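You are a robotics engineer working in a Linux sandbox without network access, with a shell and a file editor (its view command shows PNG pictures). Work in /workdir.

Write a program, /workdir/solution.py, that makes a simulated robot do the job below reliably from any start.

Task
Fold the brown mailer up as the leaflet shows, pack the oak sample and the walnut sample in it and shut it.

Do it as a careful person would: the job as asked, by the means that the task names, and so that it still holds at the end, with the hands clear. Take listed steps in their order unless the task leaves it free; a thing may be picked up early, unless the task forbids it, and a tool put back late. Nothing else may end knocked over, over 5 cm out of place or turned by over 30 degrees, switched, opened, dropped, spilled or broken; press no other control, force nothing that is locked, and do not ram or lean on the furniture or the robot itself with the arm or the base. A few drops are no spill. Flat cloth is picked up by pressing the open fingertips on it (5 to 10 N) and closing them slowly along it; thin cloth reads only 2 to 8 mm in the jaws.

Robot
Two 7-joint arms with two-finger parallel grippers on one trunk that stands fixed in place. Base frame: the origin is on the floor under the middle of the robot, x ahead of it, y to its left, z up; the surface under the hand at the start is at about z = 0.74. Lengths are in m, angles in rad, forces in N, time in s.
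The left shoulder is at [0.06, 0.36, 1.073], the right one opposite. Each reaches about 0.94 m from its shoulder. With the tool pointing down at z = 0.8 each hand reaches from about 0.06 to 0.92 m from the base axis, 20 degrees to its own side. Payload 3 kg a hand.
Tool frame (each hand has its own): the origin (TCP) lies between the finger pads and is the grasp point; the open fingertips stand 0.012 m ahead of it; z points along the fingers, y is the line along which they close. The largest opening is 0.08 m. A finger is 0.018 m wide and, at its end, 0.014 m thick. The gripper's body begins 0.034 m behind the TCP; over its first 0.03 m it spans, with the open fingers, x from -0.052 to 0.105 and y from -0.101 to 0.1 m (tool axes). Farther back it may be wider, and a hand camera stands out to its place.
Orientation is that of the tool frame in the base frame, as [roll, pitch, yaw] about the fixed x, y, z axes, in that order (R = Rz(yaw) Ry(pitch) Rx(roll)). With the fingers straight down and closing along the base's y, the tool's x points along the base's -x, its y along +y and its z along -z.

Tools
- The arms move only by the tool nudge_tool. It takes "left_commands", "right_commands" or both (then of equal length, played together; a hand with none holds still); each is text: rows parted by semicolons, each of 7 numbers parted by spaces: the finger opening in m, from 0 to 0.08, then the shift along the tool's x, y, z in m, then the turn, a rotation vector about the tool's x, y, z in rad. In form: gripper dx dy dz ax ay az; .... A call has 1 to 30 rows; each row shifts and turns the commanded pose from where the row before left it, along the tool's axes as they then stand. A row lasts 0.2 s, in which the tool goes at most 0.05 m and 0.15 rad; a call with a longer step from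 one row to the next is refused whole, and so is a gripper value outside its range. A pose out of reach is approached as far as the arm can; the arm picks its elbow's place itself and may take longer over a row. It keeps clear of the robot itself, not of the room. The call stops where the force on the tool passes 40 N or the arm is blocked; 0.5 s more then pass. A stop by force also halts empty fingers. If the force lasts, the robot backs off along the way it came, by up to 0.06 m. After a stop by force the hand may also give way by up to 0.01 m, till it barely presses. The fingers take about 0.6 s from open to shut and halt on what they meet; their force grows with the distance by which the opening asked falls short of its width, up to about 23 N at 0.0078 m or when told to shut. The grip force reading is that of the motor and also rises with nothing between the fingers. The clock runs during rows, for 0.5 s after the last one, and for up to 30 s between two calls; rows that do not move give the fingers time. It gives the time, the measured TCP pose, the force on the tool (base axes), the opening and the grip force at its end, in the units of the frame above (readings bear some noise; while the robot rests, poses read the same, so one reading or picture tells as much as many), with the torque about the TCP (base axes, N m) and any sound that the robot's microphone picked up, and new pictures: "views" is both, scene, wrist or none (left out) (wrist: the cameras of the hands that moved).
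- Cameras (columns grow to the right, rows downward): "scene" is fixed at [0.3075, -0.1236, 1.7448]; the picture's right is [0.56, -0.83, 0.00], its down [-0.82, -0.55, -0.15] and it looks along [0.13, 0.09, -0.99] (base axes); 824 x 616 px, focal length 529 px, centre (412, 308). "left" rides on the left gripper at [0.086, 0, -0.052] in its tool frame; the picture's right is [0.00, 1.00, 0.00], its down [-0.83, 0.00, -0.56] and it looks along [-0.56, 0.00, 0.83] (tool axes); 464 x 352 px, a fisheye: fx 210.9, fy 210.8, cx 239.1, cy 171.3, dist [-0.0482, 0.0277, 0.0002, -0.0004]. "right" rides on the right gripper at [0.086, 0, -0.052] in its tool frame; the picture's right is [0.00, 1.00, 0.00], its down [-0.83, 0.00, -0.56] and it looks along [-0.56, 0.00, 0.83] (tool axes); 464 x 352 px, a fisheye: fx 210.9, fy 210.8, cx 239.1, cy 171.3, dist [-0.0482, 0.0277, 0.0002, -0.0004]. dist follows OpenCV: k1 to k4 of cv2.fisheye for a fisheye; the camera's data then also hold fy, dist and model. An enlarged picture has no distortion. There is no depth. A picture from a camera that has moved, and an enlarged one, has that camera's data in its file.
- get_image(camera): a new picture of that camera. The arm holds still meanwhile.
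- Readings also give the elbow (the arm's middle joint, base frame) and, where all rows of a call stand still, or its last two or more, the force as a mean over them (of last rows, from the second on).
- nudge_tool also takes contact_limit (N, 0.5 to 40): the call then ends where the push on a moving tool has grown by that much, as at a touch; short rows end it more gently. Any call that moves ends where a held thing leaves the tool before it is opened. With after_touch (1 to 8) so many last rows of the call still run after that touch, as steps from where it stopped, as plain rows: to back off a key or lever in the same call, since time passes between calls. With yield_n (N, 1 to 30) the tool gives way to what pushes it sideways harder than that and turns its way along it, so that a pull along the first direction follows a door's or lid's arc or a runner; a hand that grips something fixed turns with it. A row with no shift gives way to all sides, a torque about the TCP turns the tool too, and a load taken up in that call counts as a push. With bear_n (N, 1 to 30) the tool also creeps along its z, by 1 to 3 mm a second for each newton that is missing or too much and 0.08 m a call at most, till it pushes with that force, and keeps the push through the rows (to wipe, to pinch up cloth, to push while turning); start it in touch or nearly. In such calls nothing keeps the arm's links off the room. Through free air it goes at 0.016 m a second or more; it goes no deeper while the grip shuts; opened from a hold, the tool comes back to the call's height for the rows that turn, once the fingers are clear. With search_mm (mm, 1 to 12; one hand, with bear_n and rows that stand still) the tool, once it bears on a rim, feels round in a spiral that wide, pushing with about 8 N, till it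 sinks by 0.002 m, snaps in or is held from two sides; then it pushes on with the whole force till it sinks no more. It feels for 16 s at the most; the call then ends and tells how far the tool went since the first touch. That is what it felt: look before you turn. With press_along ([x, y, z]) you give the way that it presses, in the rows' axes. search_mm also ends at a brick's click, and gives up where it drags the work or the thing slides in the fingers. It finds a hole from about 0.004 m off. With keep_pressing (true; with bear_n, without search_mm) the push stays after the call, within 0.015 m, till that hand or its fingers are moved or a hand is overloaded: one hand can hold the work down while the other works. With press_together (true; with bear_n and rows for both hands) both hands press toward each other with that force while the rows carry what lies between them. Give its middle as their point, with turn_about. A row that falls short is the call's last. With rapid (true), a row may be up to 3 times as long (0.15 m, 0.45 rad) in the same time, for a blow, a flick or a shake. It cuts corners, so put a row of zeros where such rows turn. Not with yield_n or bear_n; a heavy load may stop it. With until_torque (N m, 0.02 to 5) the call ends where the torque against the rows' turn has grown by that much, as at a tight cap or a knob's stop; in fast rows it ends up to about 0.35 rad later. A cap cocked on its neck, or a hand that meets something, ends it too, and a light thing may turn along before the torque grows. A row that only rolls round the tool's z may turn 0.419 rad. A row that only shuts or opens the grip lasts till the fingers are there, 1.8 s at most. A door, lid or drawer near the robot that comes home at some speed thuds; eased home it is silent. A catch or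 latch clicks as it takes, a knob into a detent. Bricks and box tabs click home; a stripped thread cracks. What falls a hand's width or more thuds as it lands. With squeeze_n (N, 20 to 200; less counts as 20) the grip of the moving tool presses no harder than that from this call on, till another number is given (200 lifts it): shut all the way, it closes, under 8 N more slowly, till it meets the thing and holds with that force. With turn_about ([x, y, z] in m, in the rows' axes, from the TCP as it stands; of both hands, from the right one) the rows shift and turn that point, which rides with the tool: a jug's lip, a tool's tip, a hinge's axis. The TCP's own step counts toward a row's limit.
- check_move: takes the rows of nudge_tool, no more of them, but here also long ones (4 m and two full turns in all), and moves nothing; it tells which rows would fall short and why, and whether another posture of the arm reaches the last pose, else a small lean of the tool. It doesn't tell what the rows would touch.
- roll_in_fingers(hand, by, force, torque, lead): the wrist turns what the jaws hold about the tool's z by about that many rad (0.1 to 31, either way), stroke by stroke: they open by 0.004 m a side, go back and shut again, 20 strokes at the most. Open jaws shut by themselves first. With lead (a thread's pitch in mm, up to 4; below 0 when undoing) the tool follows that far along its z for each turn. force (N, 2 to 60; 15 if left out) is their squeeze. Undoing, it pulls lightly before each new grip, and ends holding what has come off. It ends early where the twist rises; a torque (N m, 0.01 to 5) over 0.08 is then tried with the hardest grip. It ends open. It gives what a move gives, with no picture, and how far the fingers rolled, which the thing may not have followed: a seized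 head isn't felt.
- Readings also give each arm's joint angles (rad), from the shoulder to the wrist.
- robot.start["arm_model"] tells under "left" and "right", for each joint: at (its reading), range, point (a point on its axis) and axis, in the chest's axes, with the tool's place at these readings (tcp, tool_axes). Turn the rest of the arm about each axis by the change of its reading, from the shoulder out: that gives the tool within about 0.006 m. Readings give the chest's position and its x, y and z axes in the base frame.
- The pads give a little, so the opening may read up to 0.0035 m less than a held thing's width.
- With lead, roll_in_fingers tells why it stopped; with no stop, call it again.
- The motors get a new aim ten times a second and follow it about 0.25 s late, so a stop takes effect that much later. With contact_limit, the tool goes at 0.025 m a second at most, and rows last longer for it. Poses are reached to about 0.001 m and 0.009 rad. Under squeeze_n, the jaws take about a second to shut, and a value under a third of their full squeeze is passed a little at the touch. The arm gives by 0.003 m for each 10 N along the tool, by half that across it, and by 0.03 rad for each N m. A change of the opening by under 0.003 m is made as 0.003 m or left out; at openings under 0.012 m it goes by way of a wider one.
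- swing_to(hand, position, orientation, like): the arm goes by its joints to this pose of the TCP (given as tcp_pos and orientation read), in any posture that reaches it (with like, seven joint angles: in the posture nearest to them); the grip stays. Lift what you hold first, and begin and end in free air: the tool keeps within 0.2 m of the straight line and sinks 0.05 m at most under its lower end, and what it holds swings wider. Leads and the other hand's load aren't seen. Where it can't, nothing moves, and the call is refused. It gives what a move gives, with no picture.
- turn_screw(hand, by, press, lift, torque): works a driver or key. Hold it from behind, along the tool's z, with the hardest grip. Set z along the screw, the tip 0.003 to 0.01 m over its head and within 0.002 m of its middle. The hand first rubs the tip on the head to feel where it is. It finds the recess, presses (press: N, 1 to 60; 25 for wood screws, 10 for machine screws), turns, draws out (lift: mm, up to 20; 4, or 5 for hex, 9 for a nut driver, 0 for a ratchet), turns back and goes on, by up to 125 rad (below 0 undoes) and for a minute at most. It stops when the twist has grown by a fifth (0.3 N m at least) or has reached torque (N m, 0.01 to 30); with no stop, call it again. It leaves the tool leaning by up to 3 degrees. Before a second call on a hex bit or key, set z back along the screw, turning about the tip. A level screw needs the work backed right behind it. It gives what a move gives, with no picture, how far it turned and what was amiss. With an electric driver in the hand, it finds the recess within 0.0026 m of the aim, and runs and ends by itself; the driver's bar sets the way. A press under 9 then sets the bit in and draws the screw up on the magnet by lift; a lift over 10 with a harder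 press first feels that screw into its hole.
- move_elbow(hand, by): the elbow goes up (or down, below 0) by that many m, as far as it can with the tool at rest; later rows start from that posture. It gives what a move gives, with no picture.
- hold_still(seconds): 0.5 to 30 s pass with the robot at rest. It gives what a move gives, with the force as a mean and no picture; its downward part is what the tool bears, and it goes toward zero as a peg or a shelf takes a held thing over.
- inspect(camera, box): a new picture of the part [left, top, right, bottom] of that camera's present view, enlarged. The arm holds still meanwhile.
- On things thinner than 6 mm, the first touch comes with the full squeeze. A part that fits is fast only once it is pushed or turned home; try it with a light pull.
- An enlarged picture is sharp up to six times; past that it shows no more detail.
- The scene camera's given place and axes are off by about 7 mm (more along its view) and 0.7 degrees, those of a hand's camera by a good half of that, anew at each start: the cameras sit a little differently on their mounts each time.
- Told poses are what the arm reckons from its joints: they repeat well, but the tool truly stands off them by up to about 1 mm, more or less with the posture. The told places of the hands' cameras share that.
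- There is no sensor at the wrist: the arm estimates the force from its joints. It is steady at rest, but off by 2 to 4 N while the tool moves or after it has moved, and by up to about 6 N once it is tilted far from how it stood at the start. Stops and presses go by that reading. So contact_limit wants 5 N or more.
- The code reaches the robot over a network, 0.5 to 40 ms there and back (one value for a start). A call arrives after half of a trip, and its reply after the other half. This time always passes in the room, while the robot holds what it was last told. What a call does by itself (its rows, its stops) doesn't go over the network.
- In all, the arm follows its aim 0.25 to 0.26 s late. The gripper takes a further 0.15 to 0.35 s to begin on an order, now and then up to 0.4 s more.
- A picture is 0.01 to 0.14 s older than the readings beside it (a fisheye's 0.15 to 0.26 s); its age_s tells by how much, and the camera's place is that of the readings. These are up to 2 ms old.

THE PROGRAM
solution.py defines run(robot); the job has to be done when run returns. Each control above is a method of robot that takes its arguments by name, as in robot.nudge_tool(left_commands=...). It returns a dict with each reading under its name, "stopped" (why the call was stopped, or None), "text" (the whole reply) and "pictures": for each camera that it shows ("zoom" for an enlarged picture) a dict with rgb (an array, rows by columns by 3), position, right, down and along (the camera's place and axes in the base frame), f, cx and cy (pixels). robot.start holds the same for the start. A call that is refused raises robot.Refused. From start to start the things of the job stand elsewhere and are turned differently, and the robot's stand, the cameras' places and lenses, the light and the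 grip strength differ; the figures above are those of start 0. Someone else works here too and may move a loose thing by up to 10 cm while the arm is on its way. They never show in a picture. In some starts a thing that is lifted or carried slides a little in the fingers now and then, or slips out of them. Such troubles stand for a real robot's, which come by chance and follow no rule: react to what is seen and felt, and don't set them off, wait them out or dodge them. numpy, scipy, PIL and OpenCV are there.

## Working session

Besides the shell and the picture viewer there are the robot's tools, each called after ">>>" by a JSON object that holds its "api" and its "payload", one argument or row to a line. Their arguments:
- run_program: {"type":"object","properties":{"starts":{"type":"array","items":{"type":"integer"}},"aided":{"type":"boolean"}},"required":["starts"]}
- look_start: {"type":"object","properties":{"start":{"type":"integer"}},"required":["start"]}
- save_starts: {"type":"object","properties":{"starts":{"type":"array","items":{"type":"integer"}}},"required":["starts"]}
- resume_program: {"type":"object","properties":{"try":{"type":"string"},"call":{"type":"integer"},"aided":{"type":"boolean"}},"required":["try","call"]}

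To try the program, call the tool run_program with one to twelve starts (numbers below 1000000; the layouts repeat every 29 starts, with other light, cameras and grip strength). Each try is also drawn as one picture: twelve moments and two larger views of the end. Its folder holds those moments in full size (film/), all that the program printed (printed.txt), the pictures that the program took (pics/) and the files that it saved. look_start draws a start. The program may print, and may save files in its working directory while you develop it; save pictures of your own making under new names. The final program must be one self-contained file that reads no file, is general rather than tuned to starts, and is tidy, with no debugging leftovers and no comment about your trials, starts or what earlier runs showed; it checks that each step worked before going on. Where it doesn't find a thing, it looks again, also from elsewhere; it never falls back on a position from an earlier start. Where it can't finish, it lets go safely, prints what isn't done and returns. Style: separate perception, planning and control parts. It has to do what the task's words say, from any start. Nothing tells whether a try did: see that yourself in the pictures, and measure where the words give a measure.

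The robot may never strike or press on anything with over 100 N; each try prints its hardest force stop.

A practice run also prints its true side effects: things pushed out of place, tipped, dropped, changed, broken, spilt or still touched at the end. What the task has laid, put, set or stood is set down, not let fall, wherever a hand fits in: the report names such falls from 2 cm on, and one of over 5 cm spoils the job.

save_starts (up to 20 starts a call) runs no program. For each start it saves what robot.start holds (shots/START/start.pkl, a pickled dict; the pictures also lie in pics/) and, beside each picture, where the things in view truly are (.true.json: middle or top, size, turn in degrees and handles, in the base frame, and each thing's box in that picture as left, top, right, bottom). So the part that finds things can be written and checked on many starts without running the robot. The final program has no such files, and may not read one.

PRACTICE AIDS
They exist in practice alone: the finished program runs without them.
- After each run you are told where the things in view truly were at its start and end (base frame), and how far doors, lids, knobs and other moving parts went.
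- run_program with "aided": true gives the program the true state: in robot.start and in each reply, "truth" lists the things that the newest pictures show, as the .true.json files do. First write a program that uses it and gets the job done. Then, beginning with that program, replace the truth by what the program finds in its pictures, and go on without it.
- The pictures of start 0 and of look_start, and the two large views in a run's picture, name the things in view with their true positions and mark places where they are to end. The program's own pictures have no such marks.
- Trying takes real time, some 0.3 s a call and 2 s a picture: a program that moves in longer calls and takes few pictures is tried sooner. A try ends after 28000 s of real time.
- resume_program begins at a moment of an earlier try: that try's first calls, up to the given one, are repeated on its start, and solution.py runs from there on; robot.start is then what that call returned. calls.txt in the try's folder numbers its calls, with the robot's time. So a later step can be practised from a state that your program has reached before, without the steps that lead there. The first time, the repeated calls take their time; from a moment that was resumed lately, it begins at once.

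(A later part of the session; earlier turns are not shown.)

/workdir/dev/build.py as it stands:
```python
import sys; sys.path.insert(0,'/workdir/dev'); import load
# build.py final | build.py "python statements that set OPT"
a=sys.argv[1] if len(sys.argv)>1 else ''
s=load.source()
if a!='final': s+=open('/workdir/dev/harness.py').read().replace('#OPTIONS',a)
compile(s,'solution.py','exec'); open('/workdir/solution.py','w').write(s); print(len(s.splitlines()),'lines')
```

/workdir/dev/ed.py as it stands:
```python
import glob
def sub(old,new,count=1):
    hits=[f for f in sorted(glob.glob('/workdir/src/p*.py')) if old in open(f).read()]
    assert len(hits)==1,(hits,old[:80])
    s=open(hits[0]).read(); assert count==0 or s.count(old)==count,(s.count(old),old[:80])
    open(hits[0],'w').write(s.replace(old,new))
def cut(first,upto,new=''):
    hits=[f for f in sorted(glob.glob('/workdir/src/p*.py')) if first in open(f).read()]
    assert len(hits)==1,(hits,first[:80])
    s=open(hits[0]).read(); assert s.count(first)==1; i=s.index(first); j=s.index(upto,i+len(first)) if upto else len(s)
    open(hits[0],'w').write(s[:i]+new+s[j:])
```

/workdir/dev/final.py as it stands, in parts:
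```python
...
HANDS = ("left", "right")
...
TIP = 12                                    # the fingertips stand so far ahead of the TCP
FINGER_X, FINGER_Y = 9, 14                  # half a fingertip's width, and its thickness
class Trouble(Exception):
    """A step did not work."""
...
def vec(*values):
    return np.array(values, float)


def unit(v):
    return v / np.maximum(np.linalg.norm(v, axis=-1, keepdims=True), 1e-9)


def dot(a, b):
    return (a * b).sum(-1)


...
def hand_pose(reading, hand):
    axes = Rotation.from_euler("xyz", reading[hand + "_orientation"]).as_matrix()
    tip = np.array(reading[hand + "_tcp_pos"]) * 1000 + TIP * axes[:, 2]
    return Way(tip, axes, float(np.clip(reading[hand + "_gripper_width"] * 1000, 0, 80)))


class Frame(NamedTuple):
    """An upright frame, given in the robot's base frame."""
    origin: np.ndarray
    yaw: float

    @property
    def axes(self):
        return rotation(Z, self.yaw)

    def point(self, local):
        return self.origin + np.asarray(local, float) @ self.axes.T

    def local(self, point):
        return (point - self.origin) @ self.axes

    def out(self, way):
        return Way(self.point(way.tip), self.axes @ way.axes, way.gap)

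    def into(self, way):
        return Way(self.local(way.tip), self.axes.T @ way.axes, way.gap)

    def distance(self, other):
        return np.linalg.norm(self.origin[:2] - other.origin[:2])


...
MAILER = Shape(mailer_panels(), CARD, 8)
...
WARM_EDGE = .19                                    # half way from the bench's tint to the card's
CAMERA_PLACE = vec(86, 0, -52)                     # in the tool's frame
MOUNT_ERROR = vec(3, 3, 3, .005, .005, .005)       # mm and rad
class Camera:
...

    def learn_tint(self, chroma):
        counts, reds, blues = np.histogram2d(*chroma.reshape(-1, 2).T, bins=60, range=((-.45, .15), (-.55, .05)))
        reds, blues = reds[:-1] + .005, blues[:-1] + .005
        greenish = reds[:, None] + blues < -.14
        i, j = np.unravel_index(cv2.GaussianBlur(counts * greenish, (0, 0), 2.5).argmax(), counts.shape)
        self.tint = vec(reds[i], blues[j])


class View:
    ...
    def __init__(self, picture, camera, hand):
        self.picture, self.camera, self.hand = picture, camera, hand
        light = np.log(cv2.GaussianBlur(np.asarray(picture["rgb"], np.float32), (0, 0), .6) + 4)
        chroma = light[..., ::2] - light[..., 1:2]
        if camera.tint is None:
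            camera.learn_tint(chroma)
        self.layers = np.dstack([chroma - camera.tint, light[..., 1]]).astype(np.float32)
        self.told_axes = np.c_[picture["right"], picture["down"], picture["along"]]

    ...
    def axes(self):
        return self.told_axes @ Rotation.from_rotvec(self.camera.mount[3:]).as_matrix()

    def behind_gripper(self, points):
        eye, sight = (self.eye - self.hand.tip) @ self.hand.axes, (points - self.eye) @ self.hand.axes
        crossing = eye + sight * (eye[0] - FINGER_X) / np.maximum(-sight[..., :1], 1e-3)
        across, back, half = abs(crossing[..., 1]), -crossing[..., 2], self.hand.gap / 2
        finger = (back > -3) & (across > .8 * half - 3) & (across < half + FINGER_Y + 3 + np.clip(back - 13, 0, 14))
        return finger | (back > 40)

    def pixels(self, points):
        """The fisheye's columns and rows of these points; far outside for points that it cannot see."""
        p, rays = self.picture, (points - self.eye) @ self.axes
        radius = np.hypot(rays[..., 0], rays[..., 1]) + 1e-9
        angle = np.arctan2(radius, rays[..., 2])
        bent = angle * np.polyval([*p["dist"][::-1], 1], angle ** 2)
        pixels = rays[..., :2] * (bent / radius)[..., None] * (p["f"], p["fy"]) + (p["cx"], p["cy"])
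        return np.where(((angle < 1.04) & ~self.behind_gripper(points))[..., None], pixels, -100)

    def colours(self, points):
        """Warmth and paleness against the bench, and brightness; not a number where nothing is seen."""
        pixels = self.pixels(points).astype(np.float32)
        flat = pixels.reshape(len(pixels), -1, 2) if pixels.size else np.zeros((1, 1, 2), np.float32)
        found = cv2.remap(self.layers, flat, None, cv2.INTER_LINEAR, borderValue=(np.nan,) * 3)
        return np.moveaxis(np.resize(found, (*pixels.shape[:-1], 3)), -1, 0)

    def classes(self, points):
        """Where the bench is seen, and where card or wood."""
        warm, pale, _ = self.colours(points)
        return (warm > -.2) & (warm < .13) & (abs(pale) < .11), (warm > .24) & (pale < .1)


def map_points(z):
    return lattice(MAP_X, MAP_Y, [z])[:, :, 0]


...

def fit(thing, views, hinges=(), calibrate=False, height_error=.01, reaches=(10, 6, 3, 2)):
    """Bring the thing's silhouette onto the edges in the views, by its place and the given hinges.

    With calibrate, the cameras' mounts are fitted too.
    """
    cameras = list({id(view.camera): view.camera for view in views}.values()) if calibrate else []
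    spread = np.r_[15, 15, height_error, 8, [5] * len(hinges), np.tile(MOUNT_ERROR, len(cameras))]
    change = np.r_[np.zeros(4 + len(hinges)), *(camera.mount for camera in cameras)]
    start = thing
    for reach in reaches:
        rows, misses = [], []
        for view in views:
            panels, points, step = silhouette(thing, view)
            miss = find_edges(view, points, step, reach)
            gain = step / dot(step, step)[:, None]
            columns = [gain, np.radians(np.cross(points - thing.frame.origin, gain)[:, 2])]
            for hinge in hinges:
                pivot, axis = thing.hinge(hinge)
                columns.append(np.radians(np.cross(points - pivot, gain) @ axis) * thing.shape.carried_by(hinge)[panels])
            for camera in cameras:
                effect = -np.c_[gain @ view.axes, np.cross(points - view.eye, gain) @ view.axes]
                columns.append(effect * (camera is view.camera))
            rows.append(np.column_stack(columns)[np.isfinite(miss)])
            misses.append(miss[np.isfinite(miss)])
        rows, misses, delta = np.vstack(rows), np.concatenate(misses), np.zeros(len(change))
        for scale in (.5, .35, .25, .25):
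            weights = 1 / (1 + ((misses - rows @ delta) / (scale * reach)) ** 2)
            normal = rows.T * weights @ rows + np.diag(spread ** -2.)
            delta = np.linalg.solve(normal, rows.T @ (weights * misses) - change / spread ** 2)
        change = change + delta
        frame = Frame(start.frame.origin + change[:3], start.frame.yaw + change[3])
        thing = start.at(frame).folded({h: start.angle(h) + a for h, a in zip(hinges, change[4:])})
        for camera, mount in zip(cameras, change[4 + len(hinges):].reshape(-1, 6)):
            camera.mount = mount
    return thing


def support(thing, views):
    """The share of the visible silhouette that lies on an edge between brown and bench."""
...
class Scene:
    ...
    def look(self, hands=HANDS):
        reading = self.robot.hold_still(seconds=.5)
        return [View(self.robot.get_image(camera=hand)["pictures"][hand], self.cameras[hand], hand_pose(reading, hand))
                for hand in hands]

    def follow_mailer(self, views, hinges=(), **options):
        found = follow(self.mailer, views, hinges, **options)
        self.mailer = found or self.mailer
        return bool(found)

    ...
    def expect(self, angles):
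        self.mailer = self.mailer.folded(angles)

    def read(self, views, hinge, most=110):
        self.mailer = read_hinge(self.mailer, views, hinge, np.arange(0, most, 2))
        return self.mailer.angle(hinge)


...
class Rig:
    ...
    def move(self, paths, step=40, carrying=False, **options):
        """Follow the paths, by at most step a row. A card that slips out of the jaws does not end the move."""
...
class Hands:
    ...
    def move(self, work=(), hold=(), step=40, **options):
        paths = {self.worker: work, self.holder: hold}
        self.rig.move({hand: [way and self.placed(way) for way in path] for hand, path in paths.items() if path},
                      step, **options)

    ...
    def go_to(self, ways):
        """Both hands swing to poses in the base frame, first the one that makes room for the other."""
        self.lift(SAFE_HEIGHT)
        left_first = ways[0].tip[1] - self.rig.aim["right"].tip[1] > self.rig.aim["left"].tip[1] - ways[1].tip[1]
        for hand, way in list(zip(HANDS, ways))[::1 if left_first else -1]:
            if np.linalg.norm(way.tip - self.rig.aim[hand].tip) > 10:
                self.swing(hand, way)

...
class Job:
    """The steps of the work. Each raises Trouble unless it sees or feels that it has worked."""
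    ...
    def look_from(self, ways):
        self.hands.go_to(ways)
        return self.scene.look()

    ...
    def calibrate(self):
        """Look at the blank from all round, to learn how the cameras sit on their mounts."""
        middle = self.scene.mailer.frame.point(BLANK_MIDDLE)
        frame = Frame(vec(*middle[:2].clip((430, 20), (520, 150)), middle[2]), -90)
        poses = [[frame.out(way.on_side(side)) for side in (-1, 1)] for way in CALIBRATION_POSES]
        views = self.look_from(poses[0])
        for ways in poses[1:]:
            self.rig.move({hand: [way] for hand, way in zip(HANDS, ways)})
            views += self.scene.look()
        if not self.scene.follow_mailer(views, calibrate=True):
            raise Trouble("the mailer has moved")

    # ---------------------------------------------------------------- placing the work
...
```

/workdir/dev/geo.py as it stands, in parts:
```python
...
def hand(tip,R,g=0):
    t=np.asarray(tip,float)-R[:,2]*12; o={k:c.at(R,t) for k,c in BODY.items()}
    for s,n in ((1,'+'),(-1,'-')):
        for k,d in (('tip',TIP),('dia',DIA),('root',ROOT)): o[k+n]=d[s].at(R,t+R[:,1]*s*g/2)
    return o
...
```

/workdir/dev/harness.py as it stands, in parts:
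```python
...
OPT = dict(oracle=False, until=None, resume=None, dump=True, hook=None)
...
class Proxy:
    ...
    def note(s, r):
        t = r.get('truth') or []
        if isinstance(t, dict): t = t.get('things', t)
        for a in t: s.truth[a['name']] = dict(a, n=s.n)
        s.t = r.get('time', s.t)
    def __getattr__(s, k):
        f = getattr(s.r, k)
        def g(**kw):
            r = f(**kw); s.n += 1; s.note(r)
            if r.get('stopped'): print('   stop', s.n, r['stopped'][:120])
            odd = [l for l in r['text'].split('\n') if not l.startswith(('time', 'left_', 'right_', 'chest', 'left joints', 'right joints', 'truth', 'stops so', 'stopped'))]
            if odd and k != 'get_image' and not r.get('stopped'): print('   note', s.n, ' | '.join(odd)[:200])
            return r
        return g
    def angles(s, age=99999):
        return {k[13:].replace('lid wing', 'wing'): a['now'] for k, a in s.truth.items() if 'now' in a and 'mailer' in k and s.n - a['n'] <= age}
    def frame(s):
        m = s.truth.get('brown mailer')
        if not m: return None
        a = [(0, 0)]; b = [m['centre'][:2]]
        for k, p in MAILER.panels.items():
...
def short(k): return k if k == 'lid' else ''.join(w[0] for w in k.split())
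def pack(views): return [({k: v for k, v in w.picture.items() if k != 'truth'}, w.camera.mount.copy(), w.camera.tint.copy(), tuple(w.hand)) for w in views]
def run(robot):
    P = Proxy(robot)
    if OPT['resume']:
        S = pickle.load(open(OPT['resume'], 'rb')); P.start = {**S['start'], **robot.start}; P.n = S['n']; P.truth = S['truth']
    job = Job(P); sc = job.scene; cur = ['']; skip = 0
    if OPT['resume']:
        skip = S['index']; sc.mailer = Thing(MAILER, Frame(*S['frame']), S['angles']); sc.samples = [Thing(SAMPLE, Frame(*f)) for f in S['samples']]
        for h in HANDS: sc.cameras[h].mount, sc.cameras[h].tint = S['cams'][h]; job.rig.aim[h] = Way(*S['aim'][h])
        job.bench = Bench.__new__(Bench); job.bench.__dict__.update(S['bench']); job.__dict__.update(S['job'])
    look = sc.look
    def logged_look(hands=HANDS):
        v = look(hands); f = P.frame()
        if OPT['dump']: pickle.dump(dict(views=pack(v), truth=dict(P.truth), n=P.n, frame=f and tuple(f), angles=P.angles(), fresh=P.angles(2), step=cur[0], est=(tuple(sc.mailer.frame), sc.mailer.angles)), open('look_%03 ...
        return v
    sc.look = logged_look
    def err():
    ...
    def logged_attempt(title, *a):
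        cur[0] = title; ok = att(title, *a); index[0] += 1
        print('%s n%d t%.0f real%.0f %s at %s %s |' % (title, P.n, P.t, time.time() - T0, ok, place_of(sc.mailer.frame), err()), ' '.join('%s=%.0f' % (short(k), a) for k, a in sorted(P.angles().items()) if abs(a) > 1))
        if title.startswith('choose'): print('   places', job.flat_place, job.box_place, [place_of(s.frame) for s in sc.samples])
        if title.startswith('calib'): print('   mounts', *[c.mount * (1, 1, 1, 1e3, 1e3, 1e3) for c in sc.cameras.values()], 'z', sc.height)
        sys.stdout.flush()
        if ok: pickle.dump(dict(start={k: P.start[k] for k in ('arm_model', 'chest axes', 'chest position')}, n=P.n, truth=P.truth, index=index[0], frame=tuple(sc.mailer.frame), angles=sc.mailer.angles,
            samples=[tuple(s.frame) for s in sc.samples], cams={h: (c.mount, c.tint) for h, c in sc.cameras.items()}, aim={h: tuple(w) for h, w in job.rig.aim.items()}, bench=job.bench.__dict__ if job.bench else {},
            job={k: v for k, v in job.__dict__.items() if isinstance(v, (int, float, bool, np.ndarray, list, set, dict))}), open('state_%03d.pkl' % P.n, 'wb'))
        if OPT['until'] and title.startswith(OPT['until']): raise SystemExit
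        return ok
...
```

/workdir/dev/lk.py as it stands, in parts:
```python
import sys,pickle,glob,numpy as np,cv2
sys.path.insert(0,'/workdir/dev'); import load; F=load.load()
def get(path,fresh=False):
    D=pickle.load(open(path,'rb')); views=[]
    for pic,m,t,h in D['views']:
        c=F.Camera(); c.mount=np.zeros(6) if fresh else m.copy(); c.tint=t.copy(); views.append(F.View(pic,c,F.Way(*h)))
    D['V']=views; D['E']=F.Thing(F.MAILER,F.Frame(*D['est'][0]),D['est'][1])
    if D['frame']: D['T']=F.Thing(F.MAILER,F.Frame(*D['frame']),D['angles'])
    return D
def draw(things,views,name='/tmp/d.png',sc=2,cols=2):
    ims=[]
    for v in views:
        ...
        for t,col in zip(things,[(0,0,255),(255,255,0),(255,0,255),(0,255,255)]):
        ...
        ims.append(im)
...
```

View /tmp/d.png

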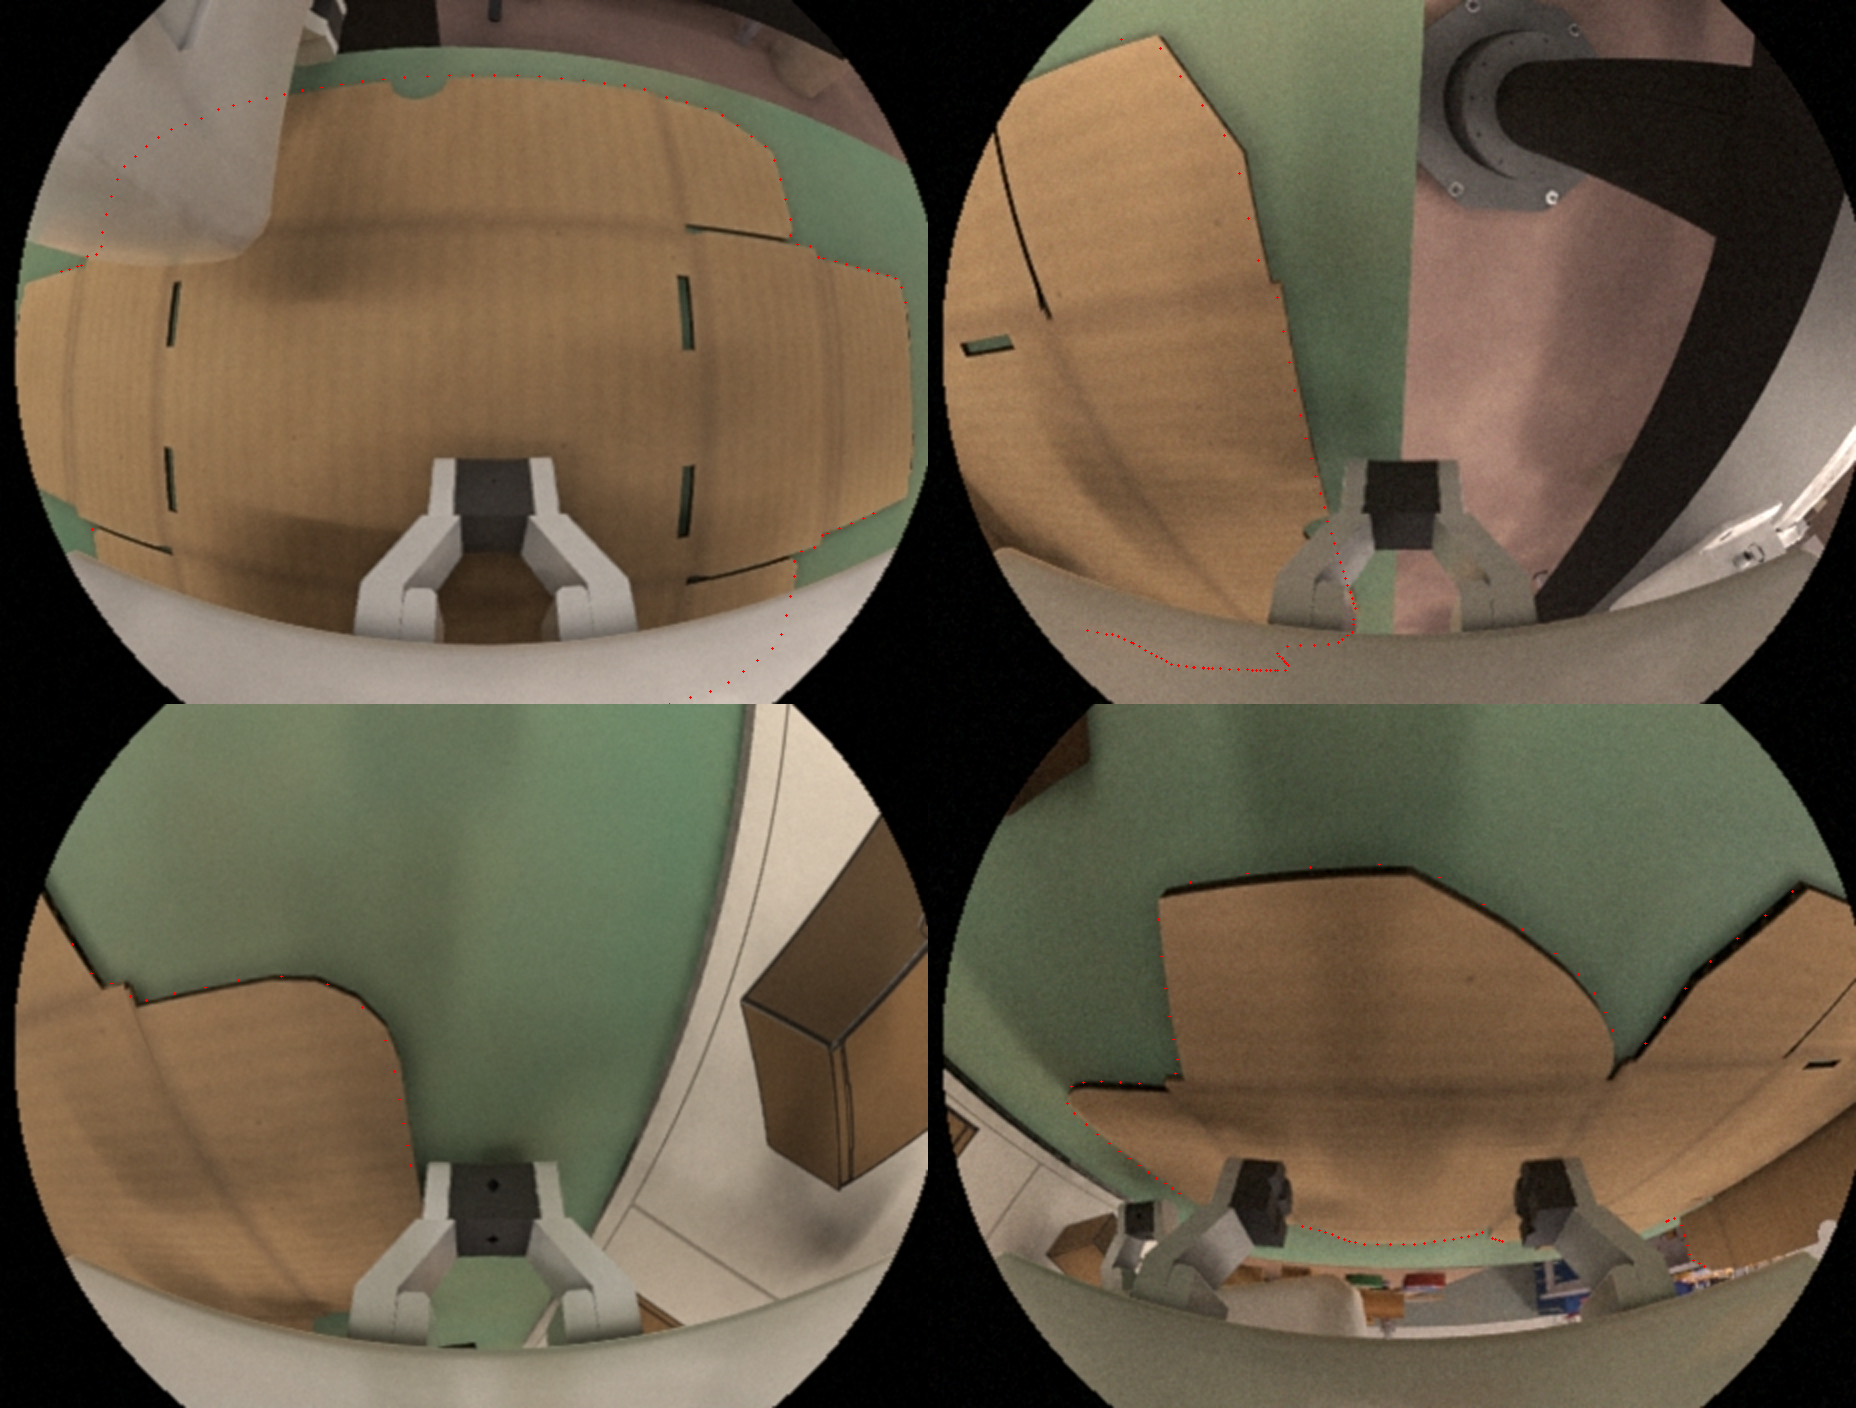

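```bash
cd /workdir; sed -n '1,3p' runs/088_start11/calls.txt | cut -c1-250; grep -n -E "^ *(13[0-9]|15[0-9]|16[01])[ :.]" runs/088_start11/calls.txt | cut -c1-200
```

```text
1 1.1 s nudge_tool
2 2.8 s swing_to
3 4.3 s swing_to
130:130 178.5 s get_image
131:131 181.0 s nudge_tool
132:132 182.7 s nudge_tool
133:133 184.0 s nudge_tool
134:134 186.9 s nudge_tool
135:135 189.8 s nudge_tool
136:136 194.6 s nudge_tool
137:137 195.9 s nudge_tool
138:138 197.2 s nudge_tool
139:139 199.1 s nudge_tool
150:150 212.8 s get_image
151:151 212.8 s get_image
152:152 215.2 s nudge_tool
153:153 216.9 s nudge_tool
154:154 218.2 s nudge_tool
155:155 221.2 s nudge_tool
156:156 224.1 s nudge_tool
157:157 230.6 s nudge_tool
158:158 232.1 s nudge_tool
159:159 234.4 s nudge_tool
160:160 241.9 s hold_still
161:161 244.6 s nudge_tool
```

```bash
cd /workdir; python3 - <<'EOF'
s=open('/workdir/dev/harness.py').read()
s=s.replace("""        def g(**kw):
            r = f(**kw); s.n += 1; s.note(r)
""","""        def g(**kw):
            if k == 'nudge_tool' and OPT.get('split') and OPT['split'][0] <= s.n <= OPT['split'][1] and 'contact_limit' not in kw and not kw.get('_'):
                rows = {a: b.split(';') for a, b in kw.items() if a.endswith('commands')}; m = OPT['split'][2]; txt = ''
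                for i in range(0, len(list(rows.values())[0]), m):
                    r = g(**{**kw, **{a: ';'.join(b[i:i + m]) for a, b in rows.items()}, '_': 1, 'views': OPT.get('views', 'wrist')}); txt += r['text'] + '\\n'
                    fr = s.job.scene.mailer.frame
                    print('    ', s.n, *['%s %s F%s' % (h[0], fr.local(hand_pose(r, h).tip), np.array(r[h + '_force']) @ fr.axes) for h in HANDS], ' '.join('%s=%.0f' % (short(q), a) for q, a in sorted(s.angles(0).items()) if abs(a) > 1))
                    if r['stopped']: break
                return dict(r, text=txt)
            kw.pop('_', 0)
            r = f(**kw); s.n += 1; s.note(r)
""").replace("job = Job(P);","job = P.job = Job(P);")
open('/workdir/dev/harness.py','w').write(s)
EOF
python3 dev/build.py "OPT.update(oracle=True,resume='/workdir/runs/088_start11/state_123.pkl',split=(130,170,3),until='fold the front',dump=False); ATTEMPTS=1; View.eye=property(lambda self: np.asarray(self.picture['position']) * 1000 + self.told_axes @ self.camera.mount[:3])"
```

```text
1820 lines
```

>>> {"api": "resume_program", "payload": {
  "try": "088_start11",
  "call": 123,
  "aided": true
}}

```text
start 11: the program ran to its end; ended at 232 s after 52 calls; force stops 0; side effects: none; picture: runs/089_start11/film.png
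truly, at the start (base frame, m): brown mailer middle [0.595, 0.181, 0.741], turned 25.0 degrees; oak sample middle [0.459, -0.056, 0.748], turned -164.0 degrees; brown mailer inside top [0.594, 0.184, 0.743], turned 25.0 degrees; walnut sample middle [0.655, -0.041, 0.748], turned -11.0 degrees; end bracket middle [0.575, -0.288, 0.757], turned 5.0 degrees; brown mailer left front ear middle [0.528, 0.054, 0.741], turned to -0.0 degrees (shut 90.0, open 0.0); brown mailer lid middle [0.522, 0.337, 0.741], turned to -0.0 degrees (shut 90.0, open 0.0); chain link middle [0.463, -0.375, 0.757], turned 0.0 degrees; brown mailer back wall middle [0.558, 0.26, 0.741], turned to -0.0 degrees (shut 90.0, open 0.0); brown mailer right lid wing middle [0.616, 0.382, 0.741], turned to 0.0 degrees (shut 90.0, open 0.0); brown mailer tuck flap middle [0.487, 0.411, 0.741], turned to -0.0 degrees (shut 90.0, open 0.0); brown mailer right back ear middle [0.663, 0.307, 0.741], turned to 0.0 degrees (shut 90.0, open 0.0); brown mailer left lid wing middle [0.427, 0.293, 0.741], turned to 0.0 degrees (shut 90.0, open 0.0); brown mailer left back ear middle [0.455, 0.209, 0.741], turned to 0.0 degrees (shut 90.0, open 0.0); brown mailer left inner wall middle [0.422, 0.099, 0.741], turned to 0.0 degrees (shut 90.0, open 0.0); brown mailer left wall top middle [0.452, 0.114, 0.741], turned to 0.0 degrees (shut 90.0, open 0.0)
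truly, at the end (base frame, m): brown mailer middle [0.481, 0.141, 0.742], turned -86.0 degrees; oak sample middle [0.419, -0.221, 0.748], turned -163.0 degrees; brown mailer inside top [0.485, 0.141, 0.743], turned -86.0 degrees; walnut sample middle [0.743, -0.033, 0.748], turned -11.0 degrees; brown mailer right front ear middle [0.427, 0.023, 0.77], turned to -1.0 degrees (shut 90.0, open 0.0); brown mailer left front ear middle [0.413, 0.252, 0.77], turned to -1.0 degrees (shut 90.0, open 0.0); brown mailer left inner wall middle [0.469, 0.332, 0.742], turned to -0.0 degrees (shut 90.0, open 0.0); brown mailer left wall top middle [0.471, 0.299, 0.742], turned to 0.0 degrees (shut 90.0, open 0.0); brown mailer left outer wall middle [0.473, 0.265, 0.742], turned to 0.0 degrees (shut 90.0, open 0.0); brown mailer left back ear middle [0.559, 0.261, 0.742], turned to 0.1 degrees (shut 90.0, open 0.0); brown mailer right inner wall middle [0.493, -0.05, 0.742], turned to 0.0 degrees (shut 90.0, open 0.0); brown mailer right wall top middle [0.491, -0.017, 0.742], turned to 0.0 degrees (shut 90.0, open 0.0); brown mailer right outer wall middle [0.489, 0.017, 0.742], turned to 0.0 degrees (shut 90.0, open 0.0); brown mailer front wall middle [0.42, 0.137, 0.771], turned to 81.0 degrees (shut 90.0, open 0.0); brown mailer left lid wing middle [0.647, 0.256, 0.742], turned to 0.0 degrees (shut 90.0, open 0.0); brown mailer back wall middle [0.568, 0.146, 0.742], turned to 0.0 degrees (shut 90.0, open 0.0)
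truly, parts that move: brown mailer left front ear turns from 90 (shut) to 0 (open) degrees: -0 at the start, -5.4 to -0 on the way, -1 at the end; brown mailer lid turns from 90 (shut) to 0 (open) degrees: -0 at the start, -0 to -0 on the way, -0 at the end; brown mailer back wall turns from 90 (shut) to 0 (open) degrees: -0 at the start, -0 to -0 on the way, 0 at the end; brown mailer right lid wing turns from 90 (shut) to 0 (open) degrees: 0 at the start, 0 to 0 on the way, 0 at the end; brown mailer tuck flap turns from 90 (shut) to 0 (open) degrees: -0 at the start, -0 to -0 on the way, 0 at the end; brown mailer right back ear turns from 90 (shut) to 0 (open) degrees: 0 at the start, 0 to 0.1 on the way, 0.1 at the end; brown mailer left lid wing turns from 90 (shut) to 0 (open) degrees: 0 at the start, 0 to 0 on the way, 0 at the end; brown mailer left back ear turns from 90 (shut) to 0 (open) degrees: 0 at the start, 0 to 0.1 on the way, 0.1 at the end
  43.5 -124.8    7.7] F[ 1.  -3.7 -1.9] fw=7
     149 l [-26.2  17.9   8.5] F[-0.4 -0.7 24. ] r [  44.1 -123.4   13.6] F[ 2.1 -5.7 -2.6] fw=13
     150 l [-26.   18.7   8.3] F[-0.7  0.7 23.7] r [  44.4 -120.3   20.9] F[ 3.7 -6.5 -1.8] fw=20
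     151 l [-26.1  18.9   8.3] F[-0.7  1.2 23.2] r [  44.5 -117.2   26.8] F[ 5.3 -9.2 -0.7] fw=26
     152 l [-26.1  19.    8.3] F[-0.8  1.7 22.7] r [  44.  -112.8   34. ] F[  6.3 -10.4   2.3] fw=34
     153 l [-26.4  20.4   8.4] F[-2.   3.9 22. ] r [  43.9 -102.5   42.2] F[  7.1 -13.    8.6] fw=46
     154 l [-26.4  20.4   8.4] F[-1.7  3.9 21.2] r [ 43.3 -86.4  50.7] F[  8.2 -10.3  14.2] fw=63
     155 l [-26.4  20.4   8.4] F[-1.3  3.5 22.1] r [ 42.2 -71.2  44.8] F[-1.  -4.6  2.5] fw=78
     156 l [-26.4  20.4   8.4] F[-1.6  3.1 23. ] r [ 42.  -57.9  42.7] F[-0.2 -3.4  3.7] fw=93
     157 l [-26.4  20.4   8.4] F[-1.8  3.3 22.5] r [ 41.7 -45.4  37.6] F[ 0.  -2.6  4.3] fw=109
     158 l [-26.4  20.4   8.4] F[-1.9  3.1 22.6] r [ 41.5 -38.2  33.2] F[ 1.1 -2.6  5.4] fw=119
     159 l [-26.4  20.4   8.4] F[-2.   3.  22.9] r [ 41.4 -34.2  30. ] F[ 0.  -3.5  3.7] fw=127
     160 l [-26.5  20.4   8.4] F[-2.2  2.8 23.4] r [ 41.5 -31.1  27. ] F[-0.5 -2.4  2.6] fw=134
     161 l [-26.5  20.4   8.4] F[-1.7  3.2 22.5] r [ 41.5 -29.5  25.4] F[-0.4 -2.5  6.9] fw=137 lfe=-4 rfe=-4
     163 l [-26.4  20.3   8.4] F[-1.7  3.  22.9] r [ 43.1 -43.3  34.1] F[ 1.6 -2.   0.3] fw=114
     164 l [-26.4  20.3   8.4] F[-1.7  3.1 22.4] r [ 43.3 -59.4  42.3] F[-0.1 -0.4  0.7] fw=92
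     165 l [-26.4  20.2   8.4] F[-1.4  3.3 21.9] r [ 42.6 -79.4  44.8] F[ 0.4  0.8 -0.4] fw=81
     166 l [-26.4  20.2   8.4] F[-2.9  2.8 23.2] r [ 43.2 -92.1  49.7] F[0.9 1.4 1. ] fw=81
     167 l [-27.1  16.5  28.8] F[ 2.   0.4 -0.6] r [ 43.  -91.8  49.3] F[0.6 1.1 1.4] fw=81
     168 l [-26.2  16.5 138.5] F[ 1.4  0.8 -2. ] r [ 42.9 -92.6 150.2] F[0.9 0.5 0.7] fw=81
     169 l [-25.9  15.7 247.8] F[ 0.2  1.2 -0.7] r [ 42.8 -92.2 250.9] F[-0.3  0.6  0.1] fw=81
     170 l [-58.4  15.2 320.7] F[3.3 0.9 0.7] r [ 72.6 -92.2 319.3] F[ 0.2 -0.1  0.9] fw=81
     171 l [-157.8   14.8  320.1] F[3.7 1.7 0.1] r [160.9 -91.9 318.8] F[-0.2 -0.1  0.4] fw=81
     172 l [-191.2   15.5  319.9] F[ 1.7  1.1 -1.3] r [190.6 -91.8 318.3] F[0.9 0.2 0.5] fw=81
   follow 175 True sup 0.97 err [ 0.  -3.2 -0.1] 0.1
   read front wall 86 true 81.0 
   follow 175 True sup 0.97 err [-0.1 -2.3 -0.1] 0.0
fold the front wall n175 t232 real293 True at [478.7 140.9 -86.5] err [-0.1 -2.3 -0.1] 0.0 | fw=81
```

```bash
cd /workdir; head -22 runs/089_start11/printed.txt | cut -c1-200
```

```text
   follow 130 True sup 0.83 err [ 1.3 -3.2 -0.1] -1.0
     131 l [-27.1  17.7  13. ] F[2.8 1.1 1.3] r [  44.3 -135.2   11.1] F[ 0.9 -0.   0.9] 
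     132 l [-26.8  16.9   8.8] F[2.7 0.3 2.5] r [  44.2 -135.2   11.2] F[ 0.8 -0.2  0.8] 
     133 l [-26.9  16.9   8.5] F[-1.7 -3.5 16.7] r [  44.2 -135.4   11.2] F[1.1 0.2 0.5] 
     134 l [-26.8  16.9   8.5] F[-2.7 -5.5 23.1] r [  44.3 -135.3   11.2] F[ 1.  -0.   0.8] 
     135 l [-26.8  17.    8.5] F[-2.4 -5.5 23.3] r [  43.3 -137.     5.6] F[1.7 1.  1. ] 
     136 l [-26.8  16.9   8.5] F[-2.  -3.3 25.1] r [  43.3 -137.4    2.1] F[2.7 0.4 3.8] 
     137 l [-26.8  16.9   8.5] F[-1.9 -3.4 25.8] r [  42.5 -129.2    2.1] F[1.7 0.4 3.1] 
     138 l [-26.8  16.9   8.5] F[-2.1 -3.3 25.2] r [  43.  -127.2    2.1] F[ 1.1 -1.7  3.5] 
     139 l [-26.8  17.    8.5] F[-2.  -3.1 24.8] r [  43.1 -125.7    7.7] F[ 0.3  0.7 -1.1] 
     140 l [-26.8  17.    8.5] F[-2.  -3.1 25. ] r [  43.  -123.    16.6] F[-0.1  0.9 -1.5] 
     141 l [-26.8  17.    8.5] F[-1.9 -3.1 24.8] r [  43.2 -119.3   24.6] F[ 0.1  0.7 -0.5] 
     142 l [-26.8  17.    8.5] F[-1.8 -3.2 25.1] r [  43.4 -114.8   31.9] F[ 0.   0.8 -1.4] 
     143 l [-26.8  17.    8.5] F[-1.7 -3.  25. ] r [  42.7 -122.3   22.4] F[-0.5  0.3  0.3] 
     144 l [-26.8  17.    8.5] F[-1.7 -3.  24.4] r [  43.  -128.7   14.6] F[-0.1  0.1  0.3] 
     145 l [-26.7  17.    8.5] F[-2.4 -3.6 25.7] r [  43.3 -136.8   10.6] F[ 1.  -0.4  1.3] 
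     146 l [-26.7  17.    8.5] F[-1.3 -2.8 24. ] r [  42.9 -136.9    1.9] F[-0.2 -0.4  0.1] 
     147 l [-26.7  17.    8.4] F[-1.8 -2.9 24.6] r [  43.1 -126.5    0.9] F[ 0.2 -2.7 -0.6] 
     148 l [-26.3  17.5   8.5] F[-1.2 -1.8 24.8] r [  43.5 -124.8    7.7] F[ 1.  -3.7 -1.9] fw=7
     149 l [-26.2  17.9   8.5] F[-0.4 -0.7 24. ] r [  44.1 -123.4   13.6] F[ 2.1 -5.7 -2.6] fw=13
     150 l [-26.   18.7   8.3] F[-0.7  0.7 23.7] r [  44.4 -120.3   20.9] F[ 3.7 -6.5 -1.8] fw=20
     151 l [-26.1  18.9   8.3] F[-0.7  1.2 23.2] r [  44.5 -117.2   26.8] F[ 5.3 -9.2 -0.7] fw=26
```

```bash
cd /workdir; cat >> /tmp/ba.py <<'EOF'
def step_at(v,p,d):
    o=np.arange(-7,7.01,.2); line=v.hand.tip+(np.array(p,float)+o[:,None]*d)@v.hand.axes.T
    v.behind_gripper=lambda p:np.zeros(p.shape[:-1],bool)
    b=np.exp(v.colours(line[None])[2][0]); g=np.gradient(cv2.GaussianBlur(b[:,None],(1,0),0,sigmaY=2)[:,0]); k=g.argmax(); w=np.maximum(g-g[k]/2,0)*(abs(o-o[k])<2)
    return (w*o).sum()/w.sum()
for ci in (0,1):
  for D in data:
    v=D['V'][ci]; h=v.hand.gap/2
    if h>39 or h<1: print('FEAT',ci,D['n'],round(h*2),np.array([step_at(v,(9,s*(h+8),-10),s*F.Y) for s in (-1,1)]+[step_at(v,(9,s*(h+4),-3),F.Z) for s in (-1,1)]))
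EOF
python3 /tmp/ba.py | grep FEAT
```

```text
FEAT 0 6 80 [-0.12  0.72 -0.5  -0.32]
FEAT 0 14 0 [-0.4   0.44 -0.12 -0.11]
FEAT 0 20 0 [-0.41  0.41 -0.33 -0.33]
FEAT 0 24 80 [-0.21  0.71 -0.11 -0.14]
FEAT 0 28 80 [-0.01  0.47 -0.19 -0.11]
FEAT 0 34 80 [-0.09  0.63 -0.32 -0.15]
FEAT 0 39 80 [-0.07  0.59 -0.23  0.83]
FEAT 0 44 80 [-0.16  0.6  -0.15 -0.33]
FEAT 0 94 0 [-0.28  0.25 -0.15 -0.16]
FEAT 0 105 0 [-0.47  0.52 -0.11 -0.16]
FEAT 0 111 0 [-0.39  0.39 -0.39 -0.41]
FEAT 0 123 0 [-0.37  0.39 -0.37 -0.46]
FEAT 0 130 0 [-0.49  0.54 -0.28 -0.2 ]
FEAT 0 144 0 [ 0.6   1.66 -0.08 -0.22]
FEAT 0 151 0 [ 0.68  1.56 -0.13 -0.15]
FEAT 0 166 0 [ 0.65  1.58 -0.17 -0.23]
FEAT 0 172 0 [ 0.7   1.5  -0.17  5.2 ]
FEAT 0 183 0 [ 0.77  1.43 -0.11 -0.16]
FEAT 0 209 0 [-0.35  0.28 -0.13 -0.18]
FEAT 0 214 0 [-0.37  0.3  -0.15 -0.24]
FEAT 0 223 0 [-0.35  0.29 -0.14 -0.18]
FEAT 0 263 0 [-0.41  0.34 -0.2   2.62]
FEAT 1 6 80 [-0.46  0.98 -0.18 -0.14]
FEAT 1 14 80 [-0.38  1.06  0.1   0.04]
FEAT 1 20 80 [-0.46  1.13  0.03 -0.01]
FEAT 1 24 80 [-0.42  0.89 -0.21 -0.08]
FEAT 1 28 80 [-0.21  0.8  -0.15 -0.23]
FEAT 1 34 80 [-0.38  0.94  0.09  0.01]
FEAT 1 39 80 [-0.43  1.08  0.04 -0.07]
FEAT 1 44 80 [-0.34  0.92  0.05  0.  ]
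FEAT 1 94 0 [-0.56  0.43 -0.14 -0.14]
FEAT 1 105 0 [-0.73  0.71 -0.04  0.03]
FEAT 1 111 0 [-0.58  0.63  0.1   0.01]
FEAT 1 123 0 [-0.77  0.74 -0.09 -0.03]
FEAT 1 130 0 [-0.74  0.56 -0.28 -0.21]
FEAT 1 144 0 [-0.69  0.61 -0.13 -0.11]
FEAT 1 151 0 [-0.66  0.5  -0.16 -0.18]
FEAT 1 166 0 [-0.57  0.37 -0.19 -0.17]
FEAT 1 243 0 [-0.66  0.66 -0.16 -0.11]
```

```bash
cd /workdir; python3 - <<'EOF'
import sys; sys.path.insert(0,'/workdir/dev')
from ed import *
cut('''CAMERA_PLACE = vec''','''    def learn_tint''','''CAMERA_PLACE = vec(86, 0, -52 - TIP)               # in the tool's axes, from the fingertips
PAD_THICKNESS, PAD_END = 8.2, -3.1                 # of a finger's dark pad, as the camera sees it


class Camera:
    """What is learnt about one hand camera: how it sees the bench, and how it sits on its mount.

    The shift and the tilt (a rotation vector, about the fingertips) are in the tool's axes.
    """

    def __init__(self):
        self.shift, self.tilt, self.tint = np.zeros(3), np.zeros(3), None

''')
cut('''        self.told_axes = np.c_''','''    def behind_gripper''','''
    @property
    def tilt(self):
        return Rotation.from_rotvec(self.hand.axes @ self.camera.tilt).as_matrix()

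    @property
    def eye(self):
        return self.hand.tip + self.tilt @ self.hand.axes @ (CAMERA_PLACE + self.camera.shift)

''')
cut('''    def pixels(self, points):''','''    def classes''','''    def pixels(self, points):
        """The fisheye's columns and rows of these points; far outside for points out of its field."""
        p = self.picture
        rays = (points - self.eye) @ self.tilt @ np.c_[p["right"], p["down"], p["along"]]
        radius = np.hypot(rays[..., 0], rays[..., 1]) + 1e-9
        angle = np.arctan2(radius, rays[..., 2])
        bent = angle * np.polyval([*p["dist"][::-1], 1], angle ** 2)
        pixels = rays[..., :2] * (bent / radius)[..., None] * (p["f"], p["fy"]) + (p["cx"], p["cy"])
        return np.where((angle < 1.04)[..., None], pixels, -100)

    def colours(self, points):
        """Warmth and paleness against the bench, and brightness; not a number outside the picture."""
        pixels = self.pixels(points).astype(np.float32)
        flat = pixels.reshape(len(pixels), -1, 2) if pixels.size else np.zeros((1, 1, 2), np.float32)
        found = cv2.remap(self.layers, flat, None, cv2.INTER_LINEAR, borderValue=(np.nan,) * 3)
        return np.moveaxis(np.resize(found, (*pixels.shape[:-1], 3)), -1, 0)

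''')
sub('''        warm, pale, _ = self.colours(points)
''','''        warm, pale, _ = np.where(self.behind_gripper(points), np.nan, self.colours(points))
''')
sub('''def map_points(z):''','''def learn_shift(views):
    """Find how one camera is shifted on its mount, from where it sees the edges of its own open jaws' pads."""
    camera, half = views[0].camera, views[0].hand.gap / 2
    spots = np.array([(FINGER_X, side * (half + y), z) for side in (-1, 1) for y, z in ((PAD_THICKNESS, -10), (4, PAD_END))])
    outward = unit(np.cross([-Z, -Y, Z, -Y], spots - CAMERA_PLACE))
    outward *= np.sign(dot(outward, np.array([-Y, Z, Y, Z])))[:, None]
    offsets = np.arange(-8, 8.01, .1)
    lines = spots[:, None] + offsets[:, None] * outward[:, None]
    for _ in range(4):
        light = np.array([view.colours(view.hand.tip + lines @ view.hand.axes.T)[2] for view in views])
        rise = np.exp(light[..., 10:] / 2) - np.exp(light[..., :-10] / 2)
        misses = np.median(offsets[5:-5][np.nan_to_num(rise).argmax(-1)], 0)
        camera.shift = camera.shift - np.linalg.lstsq(outward, misses, rcond=None)[0]
    if np.linalg.norm(camera.shift) > 15:
        camera.shift = np.zeros(3)
        raise Trouble("a camera does not see its jaws")


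def map_points(z):''')
sub('''def fit(thing, views, hinges=(), calibrate=False, height_error=.01, reaches=(10, 6, 3, 2)):''','''def fit(thing, views, hinges=(), calibrate=False, height_error=.01, reaches=(10, 6, 3, 2)):''')
sub("With calibrate, the cameras' mounts are fitted too.","With calibrate, the cameras' tilts are fitted too.")
sub('''np.tile(MOUNT_ERROR, len(cameras))]''','''[.005] * 3 * len(cameras)]''')
sub('''*(camera.mount for camera in cameras)]''','''*(camera.tilt for camera in cameras)]''')
sub('''                effect = -np.c_[gain @ view.axes, np.cross(points - view.eye, gain) @ view.axes]
                columns.append(effect * (camera is view.camera))''','''                columns.append(np.cross(gain, points - view.hand.tip) @ view.hand.axes * (camera is view.camera))''')
sub('''        for camera, mount in zip(cameras, change[4 + len(hinges):].reshape(-1, 6)):
            camera.mount = mount''','''        for camera, tilt in zip(cameras, change[4 + len(hinges):].reshape(-1, 3)):
            camera.tilt = tilt''')
sub('''        views = self.look_from(poses[0])
        for ways in poses[1:]:
            self.rig.move({hand: [way] for hand, way in zip(HANDS, ways)})
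            views += self.scene.look()
        if not self.scene.follow_mailer(views, calibrate=True):
            raise Trouble("the mailer has moved")
''','''        self.hands.go_to(poses[0])
        views = []
        for ways in poses:
            self.rig.move({hand: [way] * 4 for hand, way in zip(HANDS, ways)})
            views += self.scene.look()
        learn_shift(views[::2])
        learn_shift(views[1::2])
        if not self.scene.follow_mailer(views, calibrate=True):
            raise Trouble("the mailer has moved")
''')
s=open('/workdir/dev/harness.py').read()
s=s.replace("w.camera.mount.copy()","np.r_[w.camera.shift, w.camera.tilt]").replace("sc.cameras[h].mount, sc.cameras[h].tint = S['cams'][h];","m, sc.cameras[h].tint = OPT.get('cams', S['cams'])[h]; sc.cameras[h].shift, sc.cameras[h].tilt = np.array(m[:3]), np.array(m[3:]);").replace("c.mount * (1","np.r_[c.shift, c.tilt] * (1").replace("(c.mount, c.tint)","(np.r_[c.shift, c.tilt], c.tint)")
open('/workdir/dev/harness.py','w').write(s)
s=open('/workdir/dev/lk.py').read()
s=s.replace("c.mount=np.zeros(6) if fresh else m.copy();","m=m*(not fresh); c.shift,c.tilt=m[:3],m[3:];")
open('/workdir/dev/lk.py','w').write(s)
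EOF
cat > /tmp/cal.py <<'EOF'
import sys; sys.path.insert(0,'/workdir/dev')
from lk import *
files=sorted(glob.glob('runs/087_start11/look_0[0-4]*.pkl'))+sorted(glob.glob('runs/088_start11/look_*.pkl'))
cams=[F.Camera(),F.Camera()]; data={}
for f in files:
    D=get(f)
    if len(D['V'])!=2 or 'T' not in D or D['n']>270: continue
    for c,v in zip(cams,D['V']): c.tint=v.camera.tint; v.camera=c
    data[D['n']]=D
for i in (0,1): F.learn_shift([data[n]['V'][i] for n in (24,28,34)])
V=[v for n in (20,24,28) for v in data[n]['V']]
t=F.fit(data[20]['E'],V,calibrate=True)
print([np.r_[c.shift,c.tilt*1e3] for c in cams],data[20]['T'].frame.local(t.frame.origin))
for i in (0,1): F.learn_shift([data[n]['V'][i] for n in (24,28,34)])
print([np.r_[c.shift,c.tilt*1e3] for c in cams])
pickle.dump({h:(np.r_[c.shift,c.tilt],c.tint) for h,c in zip(F.HANDS,cams)},open('/tmp/cams11.pkl','wb'))
for D in data.values():
    t=F.fit(D['T'],D['V']); print(D['n'],D['T'].frame.local(t.frame.origin)[:2],'%.2f'%(t.frame.yaw-D['T'].frame.yaw),'%.2f'%F.support(t,D['V']),end=' | ')
EOF
python3 /tmp/cal.py
```

```text
[array([ -5.77,  -2.89,   1.12,   5.28, -10.23,  -5.9 ]), array([-2.36,  0.88, -1.13, -5.2 ,  0.66, -5.45])] [-0.4   1.37 -0.1 ]
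[array([ -6.05,  -3.3 ,   1.28,   5.28, -10.23,  -5.9 ]), array([-2.45,  0.83, -1.06, -5.2 ,  0.66, -5.45])]
6 [-0.32  1.61] 0.21 0.96 | 14 [-0.03  0.87] 0.18 0.97 | 20 [0.16 0.83] 0.26 0.97 | 24 [-0.61  1.31] 0.27 0.95 | 28 [-1.    1.47] 0.29 0.96 | 34 [0.33 0.53] 0.33 0.96 | 39 [-0.21  2.09] 0.22 0.97 | 44 [-0.4   1.96] 0.23 0.96 | 94 [-0.66  0.28] -0.04 0.86 | 105 [-1.15  0.96] 0.20 0.95 | 111 [-0.77 -0.27] -0.15 0.91 | 123 [-1.25  0.04] 0.21 0.97 | 130 [-0.19 -0.48] -0.03 0.81 | 144 [-1.51 -0.24] 0.19 0.97 | 151 [ 0.13 -0.42] 0.01 0.79 | 166 [-1.5   0.04] 0.17 0.96 | 172 [-0.37  0.96] 0.12 0.90 | 183 [-0.12  0.4 ] 0.36 0.96 | 189 [-0.52  0.21] 0.08 0.92 | 209 [-1.    0.42] 0.05 0.91 | 214 [-0.66 -0.15] 0.01 0.93 | 223 [-1.04 -0.38] 0.21 0.96 | 229 [ 0.13 -0.01] 0.41 0.74 | 243 [ 0.27 -1.45] 0.54 0.93 | 249 [ 0.36 -0.39] 0.30 0.85 | 263 [-0.77 -0.17] 0.13 0.93 | 269 [1.27 1.39] 0.33 0.84 | 
```

```bash
cd /workdir; python3 - <<'EOF'
s=open('/workdir/dev/harness.py').read()
s=s.replace("        return v\n    sc.look","        if OPT['oracle']: sc.expect({k: a for k, a in P.angles(2).items() if k in MAILER.panels})\n        return v\n    sc.look")
open('/workdir/dev/harness.py','w').write(s)
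EOF
python3 dev/build.py "OPT.update(oracle=True,resume='/workdir/runs/088_start11/state_123.pkl',cams=pickle.load(open('/tmp/cams11.pkl','rb'))); ATTEMPTS=2"
```

```text
1843 lines
```

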